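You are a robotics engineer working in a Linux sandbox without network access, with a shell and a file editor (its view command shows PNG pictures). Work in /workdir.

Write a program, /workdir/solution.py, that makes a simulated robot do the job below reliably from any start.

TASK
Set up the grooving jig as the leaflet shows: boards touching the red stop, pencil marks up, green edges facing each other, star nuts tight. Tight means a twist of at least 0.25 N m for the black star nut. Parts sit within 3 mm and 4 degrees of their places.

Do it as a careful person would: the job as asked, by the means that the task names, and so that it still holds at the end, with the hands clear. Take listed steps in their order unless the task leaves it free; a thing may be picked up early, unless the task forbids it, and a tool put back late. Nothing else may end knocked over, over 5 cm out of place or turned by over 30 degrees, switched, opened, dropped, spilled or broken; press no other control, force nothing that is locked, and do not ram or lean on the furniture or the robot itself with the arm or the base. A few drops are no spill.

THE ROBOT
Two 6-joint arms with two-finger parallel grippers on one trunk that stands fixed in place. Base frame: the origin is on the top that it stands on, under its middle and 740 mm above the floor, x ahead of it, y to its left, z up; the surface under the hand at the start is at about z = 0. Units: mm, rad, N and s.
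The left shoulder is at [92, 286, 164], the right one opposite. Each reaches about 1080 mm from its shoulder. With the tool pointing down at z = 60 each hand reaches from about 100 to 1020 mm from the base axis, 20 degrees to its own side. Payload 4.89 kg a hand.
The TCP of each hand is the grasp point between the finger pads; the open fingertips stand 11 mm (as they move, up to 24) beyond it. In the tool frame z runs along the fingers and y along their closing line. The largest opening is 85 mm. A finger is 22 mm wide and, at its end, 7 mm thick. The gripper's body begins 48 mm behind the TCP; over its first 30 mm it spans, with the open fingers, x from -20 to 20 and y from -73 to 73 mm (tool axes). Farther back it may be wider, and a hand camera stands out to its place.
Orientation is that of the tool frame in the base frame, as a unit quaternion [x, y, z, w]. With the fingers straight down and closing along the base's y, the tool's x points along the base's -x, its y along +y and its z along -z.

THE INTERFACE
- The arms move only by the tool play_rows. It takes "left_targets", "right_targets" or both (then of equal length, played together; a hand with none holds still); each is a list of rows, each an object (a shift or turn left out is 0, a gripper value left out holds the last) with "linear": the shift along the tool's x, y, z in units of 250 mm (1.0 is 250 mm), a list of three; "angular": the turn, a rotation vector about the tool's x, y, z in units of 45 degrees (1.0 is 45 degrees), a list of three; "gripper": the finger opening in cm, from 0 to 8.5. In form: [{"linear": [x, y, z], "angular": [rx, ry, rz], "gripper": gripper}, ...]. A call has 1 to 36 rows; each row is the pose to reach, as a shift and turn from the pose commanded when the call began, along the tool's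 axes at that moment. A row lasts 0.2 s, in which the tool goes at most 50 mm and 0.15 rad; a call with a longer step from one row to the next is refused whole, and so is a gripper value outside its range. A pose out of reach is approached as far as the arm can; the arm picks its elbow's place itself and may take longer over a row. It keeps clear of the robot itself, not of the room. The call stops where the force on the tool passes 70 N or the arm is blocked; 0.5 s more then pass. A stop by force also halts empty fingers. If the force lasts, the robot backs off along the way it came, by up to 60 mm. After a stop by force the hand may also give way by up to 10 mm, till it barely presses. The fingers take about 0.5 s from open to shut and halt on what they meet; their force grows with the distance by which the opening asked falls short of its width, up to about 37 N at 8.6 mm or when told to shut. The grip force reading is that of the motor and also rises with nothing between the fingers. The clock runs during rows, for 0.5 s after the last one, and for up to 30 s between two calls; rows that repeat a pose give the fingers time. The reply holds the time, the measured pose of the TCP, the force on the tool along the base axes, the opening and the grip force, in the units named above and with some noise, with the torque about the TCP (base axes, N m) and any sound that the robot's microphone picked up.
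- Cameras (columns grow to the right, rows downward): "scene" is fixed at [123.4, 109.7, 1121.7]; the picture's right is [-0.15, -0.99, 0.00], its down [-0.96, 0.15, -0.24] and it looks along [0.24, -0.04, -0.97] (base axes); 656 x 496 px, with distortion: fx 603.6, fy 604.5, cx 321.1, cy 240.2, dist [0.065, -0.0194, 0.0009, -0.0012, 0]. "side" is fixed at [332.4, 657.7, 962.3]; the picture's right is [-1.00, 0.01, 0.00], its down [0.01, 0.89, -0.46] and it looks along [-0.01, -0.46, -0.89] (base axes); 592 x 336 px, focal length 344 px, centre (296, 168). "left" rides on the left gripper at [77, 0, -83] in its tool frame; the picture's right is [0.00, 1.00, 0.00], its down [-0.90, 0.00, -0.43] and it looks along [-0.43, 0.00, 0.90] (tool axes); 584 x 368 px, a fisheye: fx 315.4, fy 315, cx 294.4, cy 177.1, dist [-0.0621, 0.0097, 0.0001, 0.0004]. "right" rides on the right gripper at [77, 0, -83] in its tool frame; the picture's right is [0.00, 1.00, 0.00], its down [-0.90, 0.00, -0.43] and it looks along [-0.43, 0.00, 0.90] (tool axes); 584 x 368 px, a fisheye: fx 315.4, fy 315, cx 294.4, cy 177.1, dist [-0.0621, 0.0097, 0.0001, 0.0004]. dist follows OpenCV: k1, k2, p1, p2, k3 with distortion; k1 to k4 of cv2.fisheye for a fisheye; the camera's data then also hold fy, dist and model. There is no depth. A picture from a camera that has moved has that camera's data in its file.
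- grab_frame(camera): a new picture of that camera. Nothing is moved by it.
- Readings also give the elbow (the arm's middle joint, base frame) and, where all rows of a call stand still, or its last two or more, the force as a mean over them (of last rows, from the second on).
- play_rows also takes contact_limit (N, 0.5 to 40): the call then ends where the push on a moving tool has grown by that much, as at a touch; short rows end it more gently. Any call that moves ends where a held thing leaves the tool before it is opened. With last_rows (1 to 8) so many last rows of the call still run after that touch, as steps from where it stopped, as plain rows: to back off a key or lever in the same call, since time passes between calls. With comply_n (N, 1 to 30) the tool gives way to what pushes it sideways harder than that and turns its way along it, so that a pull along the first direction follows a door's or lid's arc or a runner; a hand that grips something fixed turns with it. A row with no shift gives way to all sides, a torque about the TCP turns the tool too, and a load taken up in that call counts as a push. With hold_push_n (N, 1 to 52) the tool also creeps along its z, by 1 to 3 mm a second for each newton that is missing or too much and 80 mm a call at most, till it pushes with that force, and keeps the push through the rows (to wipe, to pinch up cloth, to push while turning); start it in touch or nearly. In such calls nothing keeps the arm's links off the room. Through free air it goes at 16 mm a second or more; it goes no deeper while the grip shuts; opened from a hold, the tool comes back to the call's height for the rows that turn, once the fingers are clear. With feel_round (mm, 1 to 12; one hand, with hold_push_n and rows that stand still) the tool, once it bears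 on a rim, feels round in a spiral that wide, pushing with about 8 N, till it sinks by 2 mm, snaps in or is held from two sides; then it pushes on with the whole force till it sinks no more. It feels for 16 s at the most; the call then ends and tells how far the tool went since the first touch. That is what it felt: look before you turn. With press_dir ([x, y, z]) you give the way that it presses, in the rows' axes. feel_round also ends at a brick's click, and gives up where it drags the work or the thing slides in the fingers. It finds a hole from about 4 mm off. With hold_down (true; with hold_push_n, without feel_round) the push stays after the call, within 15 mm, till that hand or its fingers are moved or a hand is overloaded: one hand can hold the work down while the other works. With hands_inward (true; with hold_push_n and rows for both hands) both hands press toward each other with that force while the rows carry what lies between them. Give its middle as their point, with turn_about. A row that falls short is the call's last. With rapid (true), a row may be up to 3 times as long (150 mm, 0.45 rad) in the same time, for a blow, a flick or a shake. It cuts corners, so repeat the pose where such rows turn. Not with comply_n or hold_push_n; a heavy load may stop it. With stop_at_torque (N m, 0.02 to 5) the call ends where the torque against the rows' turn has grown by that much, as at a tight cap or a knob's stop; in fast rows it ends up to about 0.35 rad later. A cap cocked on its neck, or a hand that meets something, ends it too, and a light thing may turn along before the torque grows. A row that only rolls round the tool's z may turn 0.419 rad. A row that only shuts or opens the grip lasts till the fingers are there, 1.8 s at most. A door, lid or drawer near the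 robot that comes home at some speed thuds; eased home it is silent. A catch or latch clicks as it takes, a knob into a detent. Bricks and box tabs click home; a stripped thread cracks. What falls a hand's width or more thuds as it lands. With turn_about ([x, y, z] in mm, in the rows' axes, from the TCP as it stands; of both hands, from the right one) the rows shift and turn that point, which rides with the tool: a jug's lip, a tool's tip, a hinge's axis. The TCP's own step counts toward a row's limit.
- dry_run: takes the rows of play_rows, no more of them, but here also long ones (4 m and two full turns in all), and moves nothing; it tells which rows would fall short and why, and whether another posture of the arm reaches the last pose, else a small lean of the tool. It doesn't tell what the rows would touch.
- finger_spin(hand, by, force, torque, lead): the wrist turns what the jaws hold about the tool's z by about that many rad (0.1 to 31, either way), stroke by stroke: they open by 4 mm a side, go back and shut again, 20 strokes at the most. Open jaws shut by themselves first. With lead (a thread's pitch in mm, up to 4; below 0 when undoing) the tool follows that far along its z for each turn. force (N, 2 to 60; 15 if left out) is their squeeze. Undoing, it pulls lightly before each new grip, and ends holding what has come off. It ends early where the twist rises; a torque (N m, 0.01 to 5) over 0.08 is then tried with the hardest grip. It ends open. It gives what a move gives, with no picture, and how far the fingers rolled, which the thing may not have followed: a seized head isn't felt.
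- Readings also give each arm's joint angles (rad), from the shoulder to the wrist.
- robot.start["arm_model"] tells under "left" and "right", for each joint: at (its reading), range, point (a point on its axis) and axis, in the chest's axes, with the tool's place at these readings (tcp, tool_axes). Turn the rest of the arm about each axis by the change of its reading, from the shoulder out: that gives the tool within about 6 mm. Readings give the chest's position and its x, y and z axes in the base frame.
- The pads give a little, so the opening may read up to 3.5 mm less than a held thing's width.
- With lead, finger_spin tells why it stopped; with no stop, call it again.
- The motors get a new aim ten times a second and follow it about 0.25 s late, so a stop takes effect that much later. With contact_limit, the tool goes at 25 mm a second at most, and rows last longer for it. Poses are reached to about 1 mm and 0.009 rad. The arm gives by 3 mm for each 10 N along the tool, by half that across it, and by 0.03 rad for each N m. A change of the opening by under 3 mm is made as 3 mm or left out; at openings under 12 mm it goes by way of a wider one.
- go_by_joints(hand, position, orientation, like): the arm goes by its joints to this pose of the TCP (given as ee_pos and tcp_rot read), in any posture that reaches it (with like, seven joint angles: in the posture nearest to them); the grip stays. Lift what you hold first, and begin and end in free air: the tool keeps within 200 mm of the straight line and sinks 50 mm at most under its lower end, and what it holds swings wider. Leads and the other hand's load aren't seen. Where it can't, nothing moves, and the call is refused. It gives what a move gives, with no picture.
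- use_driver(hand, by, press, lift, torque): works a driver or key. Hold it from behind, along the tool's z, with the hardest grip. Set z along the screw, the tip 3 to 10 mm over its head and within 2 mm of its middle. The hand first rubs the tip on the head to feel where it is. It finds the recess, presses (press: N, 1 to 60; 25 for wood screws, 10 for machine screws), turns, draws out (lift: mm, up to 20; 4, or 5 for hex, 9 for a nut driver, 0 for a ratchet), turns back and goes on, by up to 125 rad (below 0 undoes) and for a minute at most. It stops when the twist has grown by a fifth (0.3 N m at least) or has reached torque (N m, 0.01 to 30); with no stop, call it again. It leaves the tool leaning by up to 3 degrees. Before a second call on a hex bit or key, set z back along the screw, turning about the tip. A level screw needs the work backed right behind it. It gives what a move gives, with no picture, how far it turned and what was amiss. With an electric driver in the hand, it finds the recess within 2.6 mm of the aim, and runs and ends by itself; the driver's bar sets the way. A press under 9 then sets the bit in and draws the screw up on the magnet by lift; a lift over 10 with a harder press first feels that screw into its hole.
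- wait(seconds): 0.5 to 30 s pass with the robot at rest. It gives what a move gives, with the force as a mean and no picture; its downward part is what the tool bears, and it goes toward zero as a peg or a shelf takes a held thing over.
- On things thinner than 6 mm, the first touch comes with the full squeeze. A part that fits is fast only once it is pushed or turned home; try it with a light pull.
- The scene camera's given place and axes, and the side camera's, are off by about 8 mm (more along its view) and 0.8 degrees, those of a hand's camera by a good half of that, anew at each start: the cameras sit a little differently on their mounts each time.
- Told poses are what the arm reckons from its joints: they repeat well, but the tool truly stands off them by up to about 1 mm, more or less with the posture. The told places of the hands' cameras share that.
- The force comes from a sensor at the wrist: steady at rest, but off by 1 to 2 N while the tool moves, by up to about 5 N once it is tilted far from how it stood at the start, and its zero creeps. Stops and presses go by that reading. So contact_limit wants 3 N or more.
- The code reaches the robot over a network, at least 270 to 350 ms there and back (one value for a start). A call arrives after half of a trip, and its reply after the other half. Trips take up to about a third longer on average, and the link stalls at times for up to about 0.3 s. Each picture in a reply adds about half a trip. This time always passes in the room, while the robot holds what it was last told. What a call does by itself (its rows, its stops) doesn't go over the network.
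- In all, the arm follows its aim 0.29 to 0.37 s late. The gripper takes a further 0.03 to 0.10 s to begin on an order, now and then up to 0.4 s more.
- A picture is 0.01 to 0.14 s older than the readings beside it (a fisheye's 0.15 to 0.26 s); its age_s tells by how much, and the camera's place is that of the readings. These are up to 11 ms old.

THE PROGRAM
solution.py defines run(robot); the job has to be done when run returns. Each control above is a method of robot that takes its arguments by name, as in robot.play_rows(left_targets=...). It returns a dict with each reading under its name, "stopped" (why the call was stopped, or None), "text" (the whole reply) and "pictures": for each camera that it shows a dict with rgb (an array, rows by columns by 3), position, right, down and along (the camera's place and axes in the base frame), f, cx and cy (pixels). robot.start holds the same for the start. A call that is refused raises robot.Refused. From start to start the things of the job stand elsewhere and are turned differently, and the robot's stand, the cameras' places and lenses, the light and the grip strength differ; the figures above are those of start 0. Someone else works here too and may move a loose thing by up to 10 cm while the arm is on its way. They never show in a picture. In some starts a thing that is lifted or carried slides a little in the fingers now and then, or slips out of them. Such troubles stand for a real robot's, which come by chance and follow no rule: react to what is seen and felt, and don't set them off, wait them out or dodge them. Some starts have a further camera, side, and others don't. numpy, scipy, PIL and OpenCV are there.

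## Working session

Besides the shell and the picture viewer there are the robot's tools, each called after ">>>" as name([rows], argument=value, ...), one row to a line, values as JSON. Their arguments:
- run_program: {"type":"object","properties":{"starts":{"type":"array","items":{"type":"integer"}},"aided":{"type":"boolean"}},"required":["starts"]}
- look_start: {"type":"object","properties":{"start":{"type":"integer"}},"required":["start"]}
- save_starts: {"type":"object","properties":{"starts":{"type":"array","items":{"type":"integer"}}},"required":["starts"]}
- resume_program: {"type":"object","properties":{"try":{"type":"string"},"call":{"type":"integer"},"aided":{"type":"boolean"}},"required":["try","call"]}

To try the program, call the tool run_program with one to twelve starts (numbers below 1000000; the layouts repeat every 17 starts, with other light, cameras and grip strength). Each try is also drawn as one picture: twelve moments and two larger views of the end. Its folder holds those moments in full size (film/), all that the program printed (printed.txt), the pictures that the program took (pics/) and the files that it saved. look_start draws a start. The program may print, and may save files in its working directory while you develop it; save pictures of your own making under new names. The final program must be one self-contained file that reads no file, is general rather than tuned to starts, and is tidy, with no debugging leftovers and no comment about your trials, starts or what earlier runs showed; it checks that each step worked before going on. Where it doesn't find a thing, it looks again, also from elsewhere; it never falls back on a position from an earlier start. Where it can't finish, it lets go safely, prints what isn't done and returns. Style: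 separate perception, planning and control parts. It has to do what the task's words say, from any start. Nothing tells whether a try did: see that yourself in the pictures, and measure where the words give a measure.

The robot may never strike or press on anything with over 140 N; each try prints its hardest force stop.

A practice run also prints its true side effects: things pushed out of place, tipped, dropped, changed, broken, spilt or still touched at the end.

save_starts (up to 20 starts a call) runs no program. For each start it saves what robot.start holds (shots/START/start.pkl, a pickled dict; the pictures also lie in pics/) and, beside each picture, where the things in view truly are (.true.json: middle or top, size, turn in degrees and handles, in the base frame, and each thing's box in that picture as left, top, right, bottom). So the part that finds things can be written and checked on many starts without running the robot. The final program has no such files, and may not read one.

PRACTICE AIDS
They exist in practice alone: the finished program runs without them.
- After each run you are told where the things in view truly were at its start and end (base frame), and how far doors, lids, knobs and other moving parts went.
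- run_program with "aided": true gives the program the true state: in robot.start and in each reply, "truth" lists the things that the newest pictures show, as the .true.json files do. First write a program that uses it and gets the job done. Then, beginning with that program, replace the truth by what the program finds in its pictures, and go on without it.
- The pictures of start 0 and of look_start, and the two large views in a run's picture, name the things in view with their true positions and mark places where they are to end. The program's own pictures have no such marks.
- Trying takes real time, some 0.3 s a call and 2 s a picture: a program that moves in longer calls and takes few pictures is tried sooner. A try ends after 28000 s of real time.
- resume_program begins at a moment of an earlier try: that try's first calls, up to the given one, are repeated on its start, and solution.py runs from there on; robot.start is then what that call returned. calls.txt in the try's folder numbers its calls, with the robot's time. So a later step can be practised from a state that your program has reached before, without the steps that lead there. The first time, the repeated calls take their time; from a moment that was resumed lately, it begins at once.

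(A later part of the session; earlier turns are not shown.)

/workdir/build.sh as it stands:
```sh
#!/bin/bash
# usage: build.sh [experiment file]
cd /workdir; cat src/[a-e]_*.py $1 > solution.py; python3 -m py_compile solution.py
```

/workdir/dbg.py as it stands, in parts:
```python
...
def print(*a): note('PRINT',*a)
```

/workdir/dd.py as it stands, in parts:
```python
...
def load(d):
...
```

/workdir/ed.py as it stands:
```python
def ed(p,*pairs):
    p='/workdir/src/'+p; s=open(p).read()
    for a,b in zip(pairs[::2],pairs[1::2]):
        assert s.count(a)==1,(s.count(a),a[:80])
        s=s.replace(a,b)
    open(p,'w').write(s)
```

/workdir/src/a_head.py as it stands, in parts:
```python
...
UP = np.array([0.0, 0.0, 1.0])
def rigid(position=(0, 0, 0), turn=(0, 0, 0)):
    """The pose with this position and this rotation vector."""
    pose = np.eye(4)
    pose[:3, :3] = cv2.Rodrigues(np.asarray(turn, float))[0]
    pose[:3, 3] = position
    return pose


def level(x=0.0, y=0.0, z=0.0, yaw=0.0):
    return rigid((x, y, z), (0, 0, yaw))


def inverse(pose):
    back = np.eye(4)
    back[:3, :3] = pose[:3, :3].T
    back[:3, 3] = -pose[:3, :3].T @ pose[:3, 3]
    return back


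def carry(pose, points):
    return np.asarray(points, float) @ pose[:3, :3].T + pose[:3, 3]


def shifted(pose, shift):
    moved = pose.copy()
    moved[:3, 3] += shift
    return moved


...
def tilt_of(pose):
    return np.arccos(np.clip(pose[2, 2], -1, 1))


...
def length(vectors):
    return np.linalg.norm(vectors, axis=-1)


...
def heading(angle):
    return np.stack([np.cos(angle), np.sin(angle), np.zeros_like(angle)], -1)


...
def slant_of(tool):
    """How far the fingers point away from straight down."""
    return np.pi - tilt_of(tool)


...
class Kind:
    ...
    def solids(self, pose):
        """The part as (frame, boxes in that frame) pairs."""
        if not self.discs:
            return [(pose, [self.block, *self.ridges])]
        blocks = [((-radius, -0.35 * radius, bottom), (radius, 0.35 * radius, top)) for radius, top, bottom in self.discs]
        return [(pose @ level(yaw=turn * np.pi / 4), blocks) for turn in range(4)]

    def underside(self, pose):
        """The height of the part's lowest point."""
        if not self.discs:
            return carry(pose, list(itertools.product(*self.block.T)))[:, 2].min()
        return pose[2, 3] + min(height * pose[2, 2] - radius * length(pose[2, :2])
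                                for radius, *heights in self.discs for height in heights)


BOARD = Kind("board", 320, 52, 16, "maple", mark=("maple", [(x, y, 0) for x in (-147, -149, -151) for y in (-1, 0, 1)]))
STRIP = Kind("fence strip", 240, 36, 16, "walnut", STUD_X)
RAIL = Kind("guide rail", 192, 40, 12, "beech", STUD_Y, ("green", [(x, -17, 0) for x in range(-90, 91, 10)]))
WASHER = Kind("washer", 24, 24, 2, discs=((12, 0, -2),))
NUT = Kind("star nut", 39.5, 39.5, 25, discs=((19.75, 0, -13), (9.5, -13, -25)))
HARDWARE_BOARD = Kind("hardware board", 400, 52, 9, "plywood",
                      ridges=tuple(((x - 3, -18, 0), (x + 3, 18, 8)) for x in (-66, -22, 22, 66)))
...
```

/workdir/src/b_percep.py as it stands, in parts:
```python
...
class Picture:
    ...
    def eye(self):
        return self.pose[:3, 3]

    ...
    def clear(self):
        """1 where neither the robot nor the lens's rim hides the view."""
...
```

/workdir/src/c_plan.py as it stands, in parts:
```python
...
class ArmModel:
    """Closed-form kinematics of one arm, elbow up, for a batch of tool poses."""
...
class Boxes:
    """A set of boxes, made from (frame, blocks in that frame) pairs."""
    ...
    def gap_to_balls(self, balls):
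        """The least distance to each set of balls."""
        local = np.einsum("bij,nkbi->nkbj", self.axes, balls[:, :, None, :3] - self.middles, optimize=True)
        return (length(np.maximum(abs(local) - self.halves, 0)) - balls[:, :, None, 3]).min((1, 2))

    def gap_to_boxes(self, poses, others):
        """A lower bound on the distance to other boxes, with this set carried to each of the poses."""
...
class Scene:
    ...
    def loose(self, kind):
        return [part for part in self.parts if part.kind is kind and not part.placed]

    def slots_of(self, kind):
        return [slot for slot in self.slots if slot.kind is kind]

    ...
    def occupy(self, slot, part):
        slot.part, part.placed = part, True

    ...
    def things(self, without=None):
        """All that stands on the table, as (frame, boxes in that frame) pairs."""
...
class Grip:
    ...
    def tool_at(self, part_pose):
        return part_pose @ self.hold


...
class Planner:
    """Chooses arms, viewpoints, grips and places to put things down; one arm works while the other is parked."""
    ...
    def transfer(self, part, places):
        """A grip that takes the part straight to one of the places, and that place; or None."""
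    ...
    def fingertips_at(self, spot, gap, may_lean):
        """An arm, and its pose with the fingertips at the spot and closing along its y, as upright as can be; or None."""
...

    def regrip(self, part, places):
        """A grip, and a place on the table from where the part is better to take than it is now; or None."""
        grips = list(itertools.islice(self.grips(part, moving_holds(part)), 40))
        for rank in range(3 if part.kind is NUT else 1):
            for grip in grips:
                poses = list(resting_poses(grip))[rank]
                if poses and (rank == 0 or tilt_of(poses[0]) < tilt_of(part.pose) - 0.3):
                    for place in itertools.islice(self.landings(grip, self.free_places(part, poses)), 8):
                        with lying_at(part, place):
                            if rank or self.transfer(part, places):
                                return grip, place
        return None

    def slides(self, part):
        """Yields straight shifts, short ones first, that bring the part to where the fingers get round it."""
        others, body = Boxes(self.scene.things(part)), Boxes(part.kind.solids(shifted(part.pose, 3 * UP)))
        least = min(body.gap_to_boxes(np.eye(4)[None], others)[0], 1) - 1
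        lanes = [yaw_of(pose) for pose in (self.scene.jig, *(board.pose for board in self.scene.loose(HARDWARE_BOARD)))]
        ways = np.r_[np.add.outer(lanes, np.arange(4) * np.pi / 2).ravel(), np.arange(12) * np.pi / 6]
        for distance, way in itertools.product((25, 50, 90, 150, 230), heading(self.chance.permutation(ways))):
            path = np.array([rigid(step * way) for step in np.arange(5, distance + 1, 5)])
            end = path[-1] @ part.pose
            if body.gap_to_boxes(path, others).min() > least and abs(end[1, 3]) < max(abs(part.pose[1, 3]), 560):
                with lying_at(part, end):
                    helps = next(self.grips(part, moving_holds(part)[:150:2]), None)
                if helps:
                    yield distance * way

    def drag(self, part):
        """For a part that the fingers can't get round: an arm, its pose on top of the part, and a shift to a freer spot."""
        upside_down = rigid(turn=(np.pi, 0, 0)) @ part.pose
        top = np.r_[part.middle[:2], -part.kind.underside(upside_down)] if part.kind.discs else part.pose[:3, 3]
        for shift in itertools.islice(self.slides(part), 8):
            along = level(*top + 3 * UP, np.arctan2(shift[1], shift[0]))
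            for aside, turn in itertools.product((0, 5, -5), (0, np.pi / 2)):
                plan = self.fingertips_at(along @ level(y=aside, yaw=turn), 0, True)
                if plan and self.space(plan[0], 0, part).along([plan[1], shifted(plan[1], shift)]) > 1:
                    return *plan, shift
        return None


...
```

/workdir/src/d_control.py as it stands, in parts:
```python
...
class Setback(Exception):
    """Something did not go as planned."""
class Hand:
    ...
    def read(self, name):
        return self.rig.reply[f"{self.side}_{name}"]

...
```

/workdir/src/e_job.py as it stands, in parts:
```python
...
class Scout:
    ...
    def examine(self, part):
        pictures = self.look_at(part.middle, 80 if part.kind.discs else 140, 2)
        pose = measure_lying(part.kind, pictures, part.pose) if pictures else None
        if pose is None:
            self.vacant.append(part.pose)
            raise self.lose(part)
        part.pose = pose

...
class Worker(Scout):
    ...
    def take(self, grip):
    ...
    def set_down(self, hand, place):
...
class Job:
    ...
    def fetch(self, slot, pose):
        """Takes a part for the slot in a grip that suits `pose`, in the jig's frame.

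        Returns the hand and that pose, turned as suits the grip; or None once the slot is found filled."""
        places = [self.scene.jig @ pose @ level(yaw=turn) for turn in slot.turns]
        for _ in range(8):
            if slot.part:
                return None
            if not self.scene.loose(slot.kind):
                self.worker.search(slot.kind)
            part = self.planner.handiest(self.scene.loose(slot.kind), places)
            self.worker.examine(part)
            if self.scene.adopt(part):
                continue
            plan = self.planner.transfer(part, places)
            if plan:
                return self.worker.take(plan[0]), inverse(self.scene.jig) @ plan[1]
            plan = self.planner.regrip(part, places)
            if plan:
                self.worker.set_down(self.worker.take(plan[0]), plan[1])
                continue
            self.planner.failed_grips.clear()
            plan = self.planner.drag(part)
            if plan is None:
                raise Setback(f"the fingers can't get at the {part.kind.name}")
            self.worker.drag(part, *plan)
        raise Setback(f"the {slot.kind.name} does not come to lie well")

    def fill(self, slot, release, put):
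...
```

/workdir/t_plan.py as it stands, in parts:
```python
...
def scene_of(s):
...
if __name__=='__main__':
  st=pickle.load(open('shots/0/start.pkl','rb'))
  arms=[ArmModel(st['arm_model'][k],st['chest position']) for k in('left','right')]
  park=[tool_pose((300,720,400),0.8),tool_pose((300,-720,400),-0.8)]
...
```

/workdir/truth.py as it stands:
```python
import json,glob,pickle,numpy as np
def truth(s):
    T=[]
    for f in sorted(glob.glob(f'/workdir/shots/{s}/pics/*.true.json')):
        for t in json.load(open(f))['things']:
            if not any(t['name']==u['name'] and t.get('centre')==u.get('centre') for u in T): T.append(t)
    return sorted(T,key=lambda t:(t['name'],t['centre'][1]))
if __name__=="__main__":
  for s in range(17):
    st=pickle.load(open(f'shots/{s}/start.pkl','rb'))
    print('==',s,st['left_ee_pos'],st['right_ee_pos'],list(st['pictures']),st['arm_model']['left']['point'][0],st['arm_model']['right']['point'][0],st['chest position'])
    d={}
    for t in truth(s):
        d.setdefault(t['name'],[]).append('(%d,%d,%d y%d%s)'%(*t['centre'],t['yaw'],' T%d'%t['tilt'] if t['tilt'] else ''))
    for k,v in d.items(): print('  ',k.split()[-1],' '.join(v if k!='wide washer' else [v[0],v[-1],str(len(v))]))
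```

```bash
cd /workdir && cat > t_cover.py <<'E'
import sys
from t_plan import *
st=pickle.load(open('shots/0/start.pkl','rb'))
kind={'w':WASHER,'n':NUT}[sys.argv[1]]; N=int(sys.argv[2]); rng=np.random.default_rng(int(sys.argv[3]))
res=Counter(); t00=time.time()
for trial in range(N):
    s=int(rng.integers(17)); sc=scene_of(s)
    for p in sc.parts:
        if p.kind is HARDWARE_BOARD: p.pose[2,3]=9
        if p.kind is WASHER: p.pose[2,3]=19
    k=int(rng.integers(4)); slot=sc.slots_of(kind)[k]
    for sl in sc.slots[:sc.slots.index(slot)]:
        p=sc.loose(sl.kind)[0]; sc.occupy(sl,p); p.pose=sc.jig@sl.pose
    part=sc.loose(kind)[0]; others=Boxes(sc.things(part)); src=part.pose[:3,3].copy(); dst=(sc.jig@slot.pose)[:3,3]
    def gap(pose): return Boxes(kind.solids(pose)).gap_to_boxes(np.eye(4)[None],others)[0]
    while 1:
        xy=(src+(dst-src)*rng.uniform())[:2]+rng.normal(0,20,2); tilt=0 if kind is WASHER else rng.choice([0,49,86,180])
        pose=level(*xy,0,rng.uniform(0,7))@rigid(turn=(0,np.radians(tilt),0)); pose=shifted(pose,-kind.underside(pose)*UP)
        hs=[h for h in (0,9,18,34,46) if gap(shifted(pose,(h+0.3)*UP))>0 and (h==0 or others.gap_to_balls(np.array([[[*carry(pose,kind.middle)[:2],h-1,0]]]))[0]<=0)]
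        if hs: break
    h=hs[0]; pose=shifted(pose,h*UP)
    if rng.uniform()<0.6:
        way=heading(rng.uniform(0,7))
        for n in range(30):
            nxt=shifted(pose,way)
            if gap(shifted(nxt,0.3*UP))<=0 or h and others.gap_to_balls(np.array([[[*carry(nxt,kind.middle)[:2],h-1,0]]]))[0]>0: break
            pose=nxt
    part.pose=pose; loc=carry(inverse(sc.jig),part.middle)
    pl=Planner(sc,{k:ArmModel(st['arm_model'][k],st['chest position']) for k in('left','right')})
    rel=shifted(slot.pose,5*UP*(kind is WASHER)); places=[sc.jig@rel@level(yaw=t) for t in slot.turns]; o=''; t0=time.time()
    for n in range(6):
        plan=pl.transfer(part,places)
        if plan: o+='T'; sl=np.degrees(slant_of(plan[0].tool_at(part.pose))); res['slant%d'%(round(sl/10)*10)]+=1; break
        plan=pl.regrip(part,places)
        if plan: o+='R'; part.pose=plan[1]; part.pose=shifted(part.pose,-kind.underside(part.pose)*UP); continue
        plan=pl.drag(part)
        if plan: o+='D'; part.pose=shifted(part.pose,plan[2]); continue
        o+='X'; break
    res[o]+=1
    if o[-1]!='T' or time.time()-t0>25: print(s,o,'h',h,'tilt',tilt,'jig',loc,'world',pose[:3,3],'%.0fs'%(time.time()-t0),flush=True); pickle.dump((sc,part,places),open('/tmp/cov_%s_%d.pkl'%(sys.argv[1],trial),'wb')); print('   trial',trial)
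print(res,time.time()-t00)
E
(timeout 550 python3 t_cover.py w 80 1 > /tmp/w.txt 2>&1 &) ; timeout 550 python3 t_cover.py n 60 1 > /tmp/n.txt 2>&1; sleep 5; cat /tmp/w.txt /tmp/n.txt
```

```text
7 X h 0 tilt 0 jig [ -19.4 -127.1  -17. ] world [ 457.1 -139.4    2. ] 16s
   trial 9
6 X h 0 tilt 0 jig [  43.2 -126.3  -17. ] world [456.3 -76.8   2. ] 10s
Counter({'slant0': 47, 'T': 30, 'RT': 16, 'slant50': 13, 'RRT': 10, 'DRT': 3, 'DRRT': 1}) 46.04785656929016
```

```bash
cd /workdir && sleep 60; cat /tmp/w.txt; pgrep -f t_cover
```

```text
7 X h 0 tilt 0 jig [ -19.4 -127.1  -17. ] world [ 457.1 -139.4    2. ] 16s
   trial 9
6 X h 0 tilt 0 jig [  43.2 -126.3  -17. ] world [456.3 -76.8   2. ] 10s
   trial 15
7 X h 0 tilt 0 jig [  11.4 -117.5  -17. ] world [ 447.5 -108.6    2. ] 11s
   trial 33
3 X h 0 tilt 0 jig [ -30.3 -117.6  -17. ] world [447.6  49.7   2. ] 7s
3822
3824
```

```bash
cd /workdir && sleep 100; tail -n +8 /tmp/w.txt; cat > t_c2.py <<'E'
import sys
from t_plan import *
st=pickle.load(open('shots/0/start.pkl','rb'))
for n in sys.argv[1:]:
    sc,part,places=pickle.load(open('/tmp/cov_%s.pkl'%n,'rb'))
    for p in sc.parts+sc.slots: p.kind=[k for k in (BOARD,STRIP,RAIL,WASHER,NUT,HARDWARE_BOARD) if k.name==p.kind.name][0]
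    pl=Planner(sc,{k:ArmModel(st['arm_model'][k],st['chest position']) for k in('left','right')})
    print(n,part.middle,[(p.kind.name[:4],(p.middle-part.middle).round().tolist(),round(np.degrees(tilt_of(p.pose)))) for p in sc.parts if p is not part and length((p.middle-part.middle)[:2])<70 or p.kind is HARDWARE_BOARD])
    t=time.time(); print(' slides',list(itertools.islice(pl.slides(part),4)),time.time()-t)
    top=part.pose[:3,3]
    print(' tips',[(a,b,bool(pl.fingertips_at(level(*top+3*UP,b*np.pi/2)@level(y=a),0,True))) for a in (0,5,-5) for b in (0,1)])
E
python3 t_c2.py w_9 w_15 w_33
```

```text
   trial 47
7 X h 0 tilt 0 jig [ -33.3 -124.2  -17. ] world [ 454.2 -153.3    2. ] 16s
   trial 53
6 X h 0 tilt 0 jig [  19.7 -118.3  -17. ] world [ 448.3 -100.3    2. ] 9s
   trial 54
1 X h 0 tilt 0 jig [   4.5 -137.6  -17. ] world [ 467.6 -115.5    2. ] 11s
   trial 74
7 X h 0 tilt 0 jig [ -13.8 -138.8  -17. ] world [ 468.8 -133.8    2. ] 11s
   trial 76
Counter({'T': 63, 'slant40': 55, 'DT': 9, 'X': 8, 'slant30': 8, 'slant0': 5, 'slant20': 4}) 150.64312648773193
w_9 [ 457.1 -139.4    1. ] [('star', [-7.0, 4.0, 20.0], 0), ('hard', [66.0, 6.0, 4.0], 0), ('fenc', [-56.0, 19.0, 25.0], 0)]
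 slides [array([  1.7, -50. ,   0. ]), array([ -0., -50.,   0.]), array([25. , 43.3,  0. ]), array([ 25. , -43.3,   0. ])] 4.094689607620239
 tips [(0, 0, False), (0, 1, False), (5, 0, False), (5, 1, False), (-5, 0, False), (-5, 1, False)]
w_15 [456.3 -76.8   1. ] [('star', [-8.0, 1.0, 20.0], 0), ('hard', [39.0, -43.0, 4.0], 0), ('fenc', [-55.0, -43.0, 25.0], 0), ('wash', [-55.0, 19.0, 46.0], 0), ('wash', [39.0, 23.0, 17.0], 0)]
 slides [array([   0., -230.,    0.]), array([  -0., -230.,    0.]), array([  -0., -230.,    0.])] 4.151404619216919
 tips [(0, 0, False), (0, 1, False), (5, 0, False), (5, 1, False), (-5, 0, False), (-5, 1, False)]
w_33 [ 447.5 -108.6    1. ] [('star', [2.0, -26.0, 20.0], 0), ('hard', [75.0, -24.0, 4.0], 0), ('fenc', [-46.0, -11.0, 25.0], 0), ('wash', [-46.0, 51.0, 46.0], 0)]
 slides [array([25., -0.,  0.]), array([25.,  0.,  0.]), array([25. ,  0.9,  0. ]), array([21.7, 12.5,  0. ])] 1.4617855548858643
 tips [(0, 0, False), (0, 1, False), (5, 0, True), (5, 1, False), (-5, 0, False), (-5, 1, False)]
```

```bash
cd /workdir && python3 - <<'E'
from ed import ed
ed('c_plan.py',
'''    def regrip(self, part, places):
        """A grip, and a place on the table from where the part is better to take than it is now; or None."""
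''','''    def neighbours(self, part):
        """The loose parts that may hem this one in, nearest first."""
        body = Boxes(part.kind.solids(part.pose))
        gaps = {other: body.gap_to_boxes(np.eye(4)[None], Boxes(other.kind.solids(other.pose)))[0]
                for kind in (BOARD, STRIP, RAIL, NUT) for other in self.scene.loose(kind) if other is not part}
        return sorted((other for other in gaps if gaps[other] < 25), key=gaps.get)

    def regrip(self, part, places=()):
        """A grip, and a free place on the table from where the part is better to take to `places`; or None."""
''',
'''                if poses and (rank == 0 or tilt_of(poses[0]) < tilt_of(part.pose) - 0.3):''',
'''                if poses and (rank == 0 or not places or tilt_of(poses[0]) < tilt_of(part.pose) - 0.3):''',
'''                            if rank or self.transfer(part, places):''','''                            if rank or not places or self.transfer(part, places):''')
ed('e_job.py',
'''            plan = self.planner.regrip(part, places)
            if plan:
                self.worker.set_down(self.worker.take(plan[0]), plan[1])
                continue
            self.planner.failed_grips.clear()
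            plan = self.planner.drag(part)
            if plan is None:
                raise Setback(f"the fingers can't get at the {part.kind.name}")
            self.worker.drag(part, *plan)
        raise Setback(f"the {slot.kind.name} does not come to lie well")
''','''            self.ease(part, places)
        raise Setback(f"the {slot.kind.name} does not come to lie well")

    def ease(self, part, places):
        """Makes a part easier to take: lays it down afresh, or a neighbour that hems it in, or draws it into the open."""
        plan = self.planner.regrip(part, places)
        for other in self.planner.neighbours(part):
            if plan is None:
                self.worker.examine(other)
                plan = self.planner.regrip(other)
        if plan:
            return self.worker.set_down(self.worker.take(plan[0]), plan[1])
        self.planner.failed_grips.clear()
        plan = self.planner.drag(part)
        if plan is None:
            raise Setback(f"the fingers can't get at the {part.kind.name}")
        return self.worker.drag(part, *plan)
''')
s=open('t_cover.py').read()
s=s.replace("        plan=pl.drag(part)\n","""        for other in pl.neighbours(part):
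            plan=plan or pl.regrip(other)
        if plan: o+='N'; plan[0].part.pose=plan[1]; continue
        plan=pl.drag(part)
""").replace("        if p.kind is WASHER: p.pose[2,3]=19\n","        if p.kind is WASHER: p.pose[2,3]=19\n        if p.kind is NUT and p.pose[2,3]<30: p.pose[2,3]=25\n")
open('t_cover.py','w').write(s)
E
./build.sh; (timeout 560 python3 t_cover.py w 110 1 > /tmp/w.txt 2>&1 &) ; timeout 560 python3 t_cover.py w 110 2 > /tmp/n.txt 2>&1; sleep 45; cat /tmp/w.txt /tmp/n.txt
```

```text
15 X h 0 tilt 0 jig [  17.7 -117.8  -17. ] world [397.8 -52.3   2. ] 7s
   trial 36
3 X h 0 tilt 0 jig [ -30.3 -117.6  -17. ] world [447.6  49.7   2. ] 6s
   trial 48
Counter({'T': 93, 'slant40': 83, 'slant30': 13, 'DT': 10, 'slant0': 7, 'slant20': 5, 'NT': 3, 'NDT': 2, 'X': 2}) 91.34875988960266
15 X h 0 tilt 0 jig [  59.6 -121.6  -17. ] world [401.6 -10.4   2. ] 7s
   trial 18
2 X h 18 tilt 0 jig [ -48.4 -102.6    1. ] world [432.6 -68.4  20. ] 10s
   trial 50
15 X h 0 tilt 0 jig [  22.5 -120.7  -17. ] world [400.7 -47.5   2. ] 7s
   trial 79
Counter({'T': 93, 'slant40': 86, 'DT': 10, 'slant30': 10, 'slant0': 8, 'X': 3, 'NT': 3, 'slant50': 2, 'NDT': 1, 'slant20': 1}) 108.40407180786133
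```

```bash
cd /workdir && python3 t_c2.py w_36 w_48 w_18 w_50 w_79 | cut -c1-330
```

```text
w_36 [397.8 -52.3   1. ] [('hard', [47.0, -18.0, 4.0], 0), ('fenc', [-46.0, -18.0, 25.0], 0), ('wash', [47.0, 4.0, 17.0], 0), ('wash', [47.0, 48.0, 17.0], 0)]
 slides [] 4.894104242324829
 tips [(0, 0, True), (0, 1, True), (5, 0, True), (5, 1, False), (-5, 0, True), (-5, 1, True)]
w_48 [447.6  49.7   1. ] [('hard', [57.0, 20.0, 4.0], 0), ('fenc', [-46.0, 30.0, 25.0], 0)]
 slides [] 3.935673952102661
 tips [(0, 0, True), (0, 1, True), (5, 0, True), (5, 1, False), (-5, 0, True), (-5, 1, True)]
w_18 [401.6 -10.4   1. ] [('hard', [43.0, -60.0, 4.0], 0), ('wash', [43.0, -38.0, 17.0], 0), ('wash', [43.0, 6.0, 17.0], 0)]
 slides [] 5.0970964431762695
 tips [(0, 0, True), (0, 1, True), (5, 0, True), (5, 1, True), (-5, 0, True), (-5, 1, True)]
w_50 [432.6 -68.4  19. ] [('hard', [62.0, 48.0, -14.0], 0), ('fenc', [-31.0, 48.0, 7.0], 0)]
 slides [array([ 21.7, -12.5,   0. ]), array([25., -0.,  0.]), array([12.5, 21.7,  0. ]), array([25.,  0.,  0.])] 0.9884622097015381
 tips [(0, 0, False), (0, 1, False), (5, 0, False), (5, 1, False), (-5, 0, False), (-5, 1, True)]
w_79 [400.7 -47.5   1. ] [('hard', [44.0, -22.0, 4.0], 0), ('fenc', [-49.0, -22.0, 25.0], 0), ('wash', [44.0, -0.0, 17.0], 0), ('wash', [44.0, 44.0, 17.0], 0)]
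 slides [] 4.918035268783569
 tips [(0, 0, True), (0, 1, True), (5, 0, True), (5, 1, True), (-5, 0, True), (-5, 1, True)]
```

```bash
cd /workdir && python3 - <<'E'
from ed import ed
ed('c_plan.py',
'itertools.product((25, 50, 90, 150, 230), heading','itertools.product((28, 12, 52, 92, 152, 232, 6), heading',
'np.arange(5, distance + 1, 5)','np.linspace(0, distance, distance // 4 + 1)',
'itertools.product((0, 5, -5), (0, np.pi / 2))','itertools.product((0, 5, -5, 9, -9), (0, np.pi / 2))',
'''                plan = self.fingertips_at(along @ level(y=aside, yaw=turn), 0, True)
''','''                plan = self.fingertips_at(along @ level(yaw=turn) @ level(y=aside), 0, True)
''')
E
./build.sh; (timeout 560 python3 t_cover.py w 130 1 > /tmp/w.txt 2>&1 &) ; timeout 560 python3 t_cover.py w 130 2 > /tmp/n.txt 2>&1; sleep 15; cat /tmp/w.txt /tmp/n.txt
```

```text
15 X h 0 tilt 0 jig [  17.7 -117.8  -17. ] world [397.8 -52.3   2. ] 12s
   trial 36
Counter({'T': 110, 'slant40': 98, 'slant30': 17, 'DT': 12, 'slant0': 7, 'slant20': 7, 'NT': 4, 'NDT': 3, 'X': 1}) 123.11811256408691
15 X h 0 tilt 0 jig [  59.6 -121.6  -17. ] world [401.6 -10.4   2. ] 13s
   trial 18
15 X h 0 tilt 0 jig [  22.5 -120.7  -17. ] world [400.7 -47.5   2. ] 11s
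   trial 79
Counter({'T': 110, 'slant40': 102, 'DT': 13, 'slant30': 12, 'slant0': 10, 'NT': 4, 'X': 2, 'slant50': 2, 'slant20': 2, 'NDT': 1}) 141.76576900482178
```

```bash
cd /workdir && cat build.sh && wc -l src/*.py && ls runs | tail -20
```

```text
#!/bin/bash
# usage: build.sh [experiment file]
cd /workdir; cat src/[a-e]_*.py $1 > solution.py; python3 -m py_compile solution.py
   187 src/a_head.py
   551 src/b_percep.py
   267 src/b_q_round.py
   594 src/c_plan.py
   111 src/d_control.py
   585 src/e_job.py
  2295 total
012_start78
012_start80
012_start81
012_start83
012_start84
013_start5
013_start81
013_start84
014_start4
014_start7
015_start4
016_start4
016_start7
017_start4
017_start7
017_start84
018_start21
018_start38
018_start4
018_start7
```

```bash
cd /workdir && ./build.sh && timeout 560 python3 t_plan2.py "range(17)" 2>&1 | tail -60
```

```text
0 6s l l l.12 l l r l l l l l l.6 [r(462,-240 y-34 t179) s55>(476,-256 y179 t86) s38][r(476,-256 y179 t86) s54>(476,-256 y180 t0) s31]l [r(226,-359 y172 t0) s24>(316,-288 y135 t0) s24]r
1 7s l l r.6 [l(269,339 y-3 t0) s14>(316,288 y-90 t0) s14]l r [r(186,-538 y-169 t0) s30>(316,-544 y180 t0) s29]r r r r r r [r(462,-102 y-146 t48) s24>(412,160 y-90 t0) s24]r [r(239,-408 y90 t0) s24>(348,-416 y-29 t0) s24]r [r(565,43 y-94 t88) s11>(476,160 y168 t49) s27]l/49
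2 1s l l r l r r r/40.6 r r r l l r/15 r
3 1s l l l l r l l l l l l l l l
4 1s r.12 l r l r r r r r r l r r r
5 3s r l r l r r r r r r l r.12 r [r(202,-440 y89 t0) s24>(348,-448 y0 t0) s24]r
6 2s l l r l r [r(243,-557 y-65 t0) s15>(316,-544 y0 t0) s14]r r r r r l l/19 r.6 r
7 3s l l r l r r r r r r l l/24 [r(463,-273 y-64 t49) s34>(444,-416 y-46 t0) s14]r [r(465,66 y173 t46) s35>(476,160 y167 t0) s11]r
8 6s r lpush11 l [l(134,-286 y170 t0) s0>(284,224 y0 t0) s0]l [r(266,-370 y178 t0) s15>(316,-544 y180 t0) s14]r [r(281,-439 y175 t0) s15>(348,-480 y180 t0) s14]r r r r r l/3 r/47 r [r(482,-222 y-53 t48) s24>(412,-384 y43 t0) s24]r
9 6s l lpush11 l [l(158,-237 y-10 t0) s0>(476,-416 y-90 t0) s0]r r [r(250,-351 y-175 t0) s14>(348,-416 y135 t0) s14]r r/40.6 r r r l l r [r(440,-140 y-79 t48) s12>(380,-320 y14 t0) s36]r
10 4s l l r l r [r(278,-447 y1 t0) s14>(348,-448 y-90 t0) s14]r r/40.6 r r r r l l [r(191,-370 y-153 t0) s34>(348,-384 y90 t0) s34]r
11 2s l l l [l(198,596 y-4 t0) s14>(348,544 y0 t0) s14]l r r l/40.6 l l/40.6 l l l l l
12 2s l l l.6 [l(211,526 y-8 t0) s29>(348,512 y0 t0) s29]l r r l l l l l/4 l r l
13 2s l l l l r [r(209,-311 y-177 t0) s29>(316,-256 y-135 t0) s29]r l/40.6 l l l l l r l
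14 1s l l l l r l l/40.6 l l l l l r r
15 6s r lpush11 [r(167,-305 y-6 t0) s14>(476,-448 y45 t0) s14]r [l(259,428 y-69 t0) s29>(348,416 y-90 t0) s29]l [r(243,-396 y170 t0) s14>(412,-416 y180 t0) s14]r [r(220,-498 y165 t0) s14>(316,-544 y180 t0) s14]r r r r r l/13 l r r
16 5s r.12 l r.12 l r [r(262,-318 y174 t0) s14>(348,-384 y-135 t0) s14]r r r r r l l l [r(178,-352 y32 t0) s35>(348,-352 y-90 t0) s35]r
```

```bash
cd /workdir && ./build.sh "dbg.py expf.py" && cat expf.py && cat rs.py
```

```text
def run(robot):
    import builtins,resource
    try: Job(robot).do()
    except Exception: note(_tb.format_exc()); builtins.print(_tb.format_exc()[-500:])
    note('PRINT cpu %d s, %d MB'%(_tm.process_time(),resource.getrusage(0).ru_maxrss//1024))
import sys,glob,re
for d in sorted(glob.glob('/workdir/runs/%s_start*'%sys.argv[1])):
    try: L=open(d+'/log.txt').read().split('\n')
    except Exception: print(d,'no log'); continue
    t=[l for l in L if re.match(r'  #\d+ t',l)]
    print('==',d.split('/')[-1],int(d.split('start')[-1])%17,t[-1].split()[:2] if t else '')
    n=''
    for l in L:
        m=re.match(r'  (#\d+)',l)
        if m: n=m.group(1)
        if l.startswith('PRINT') or 'Traceback' in l or 'REFUSED' in l or 'sound' in l: print('  ',n,l[:170])
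```

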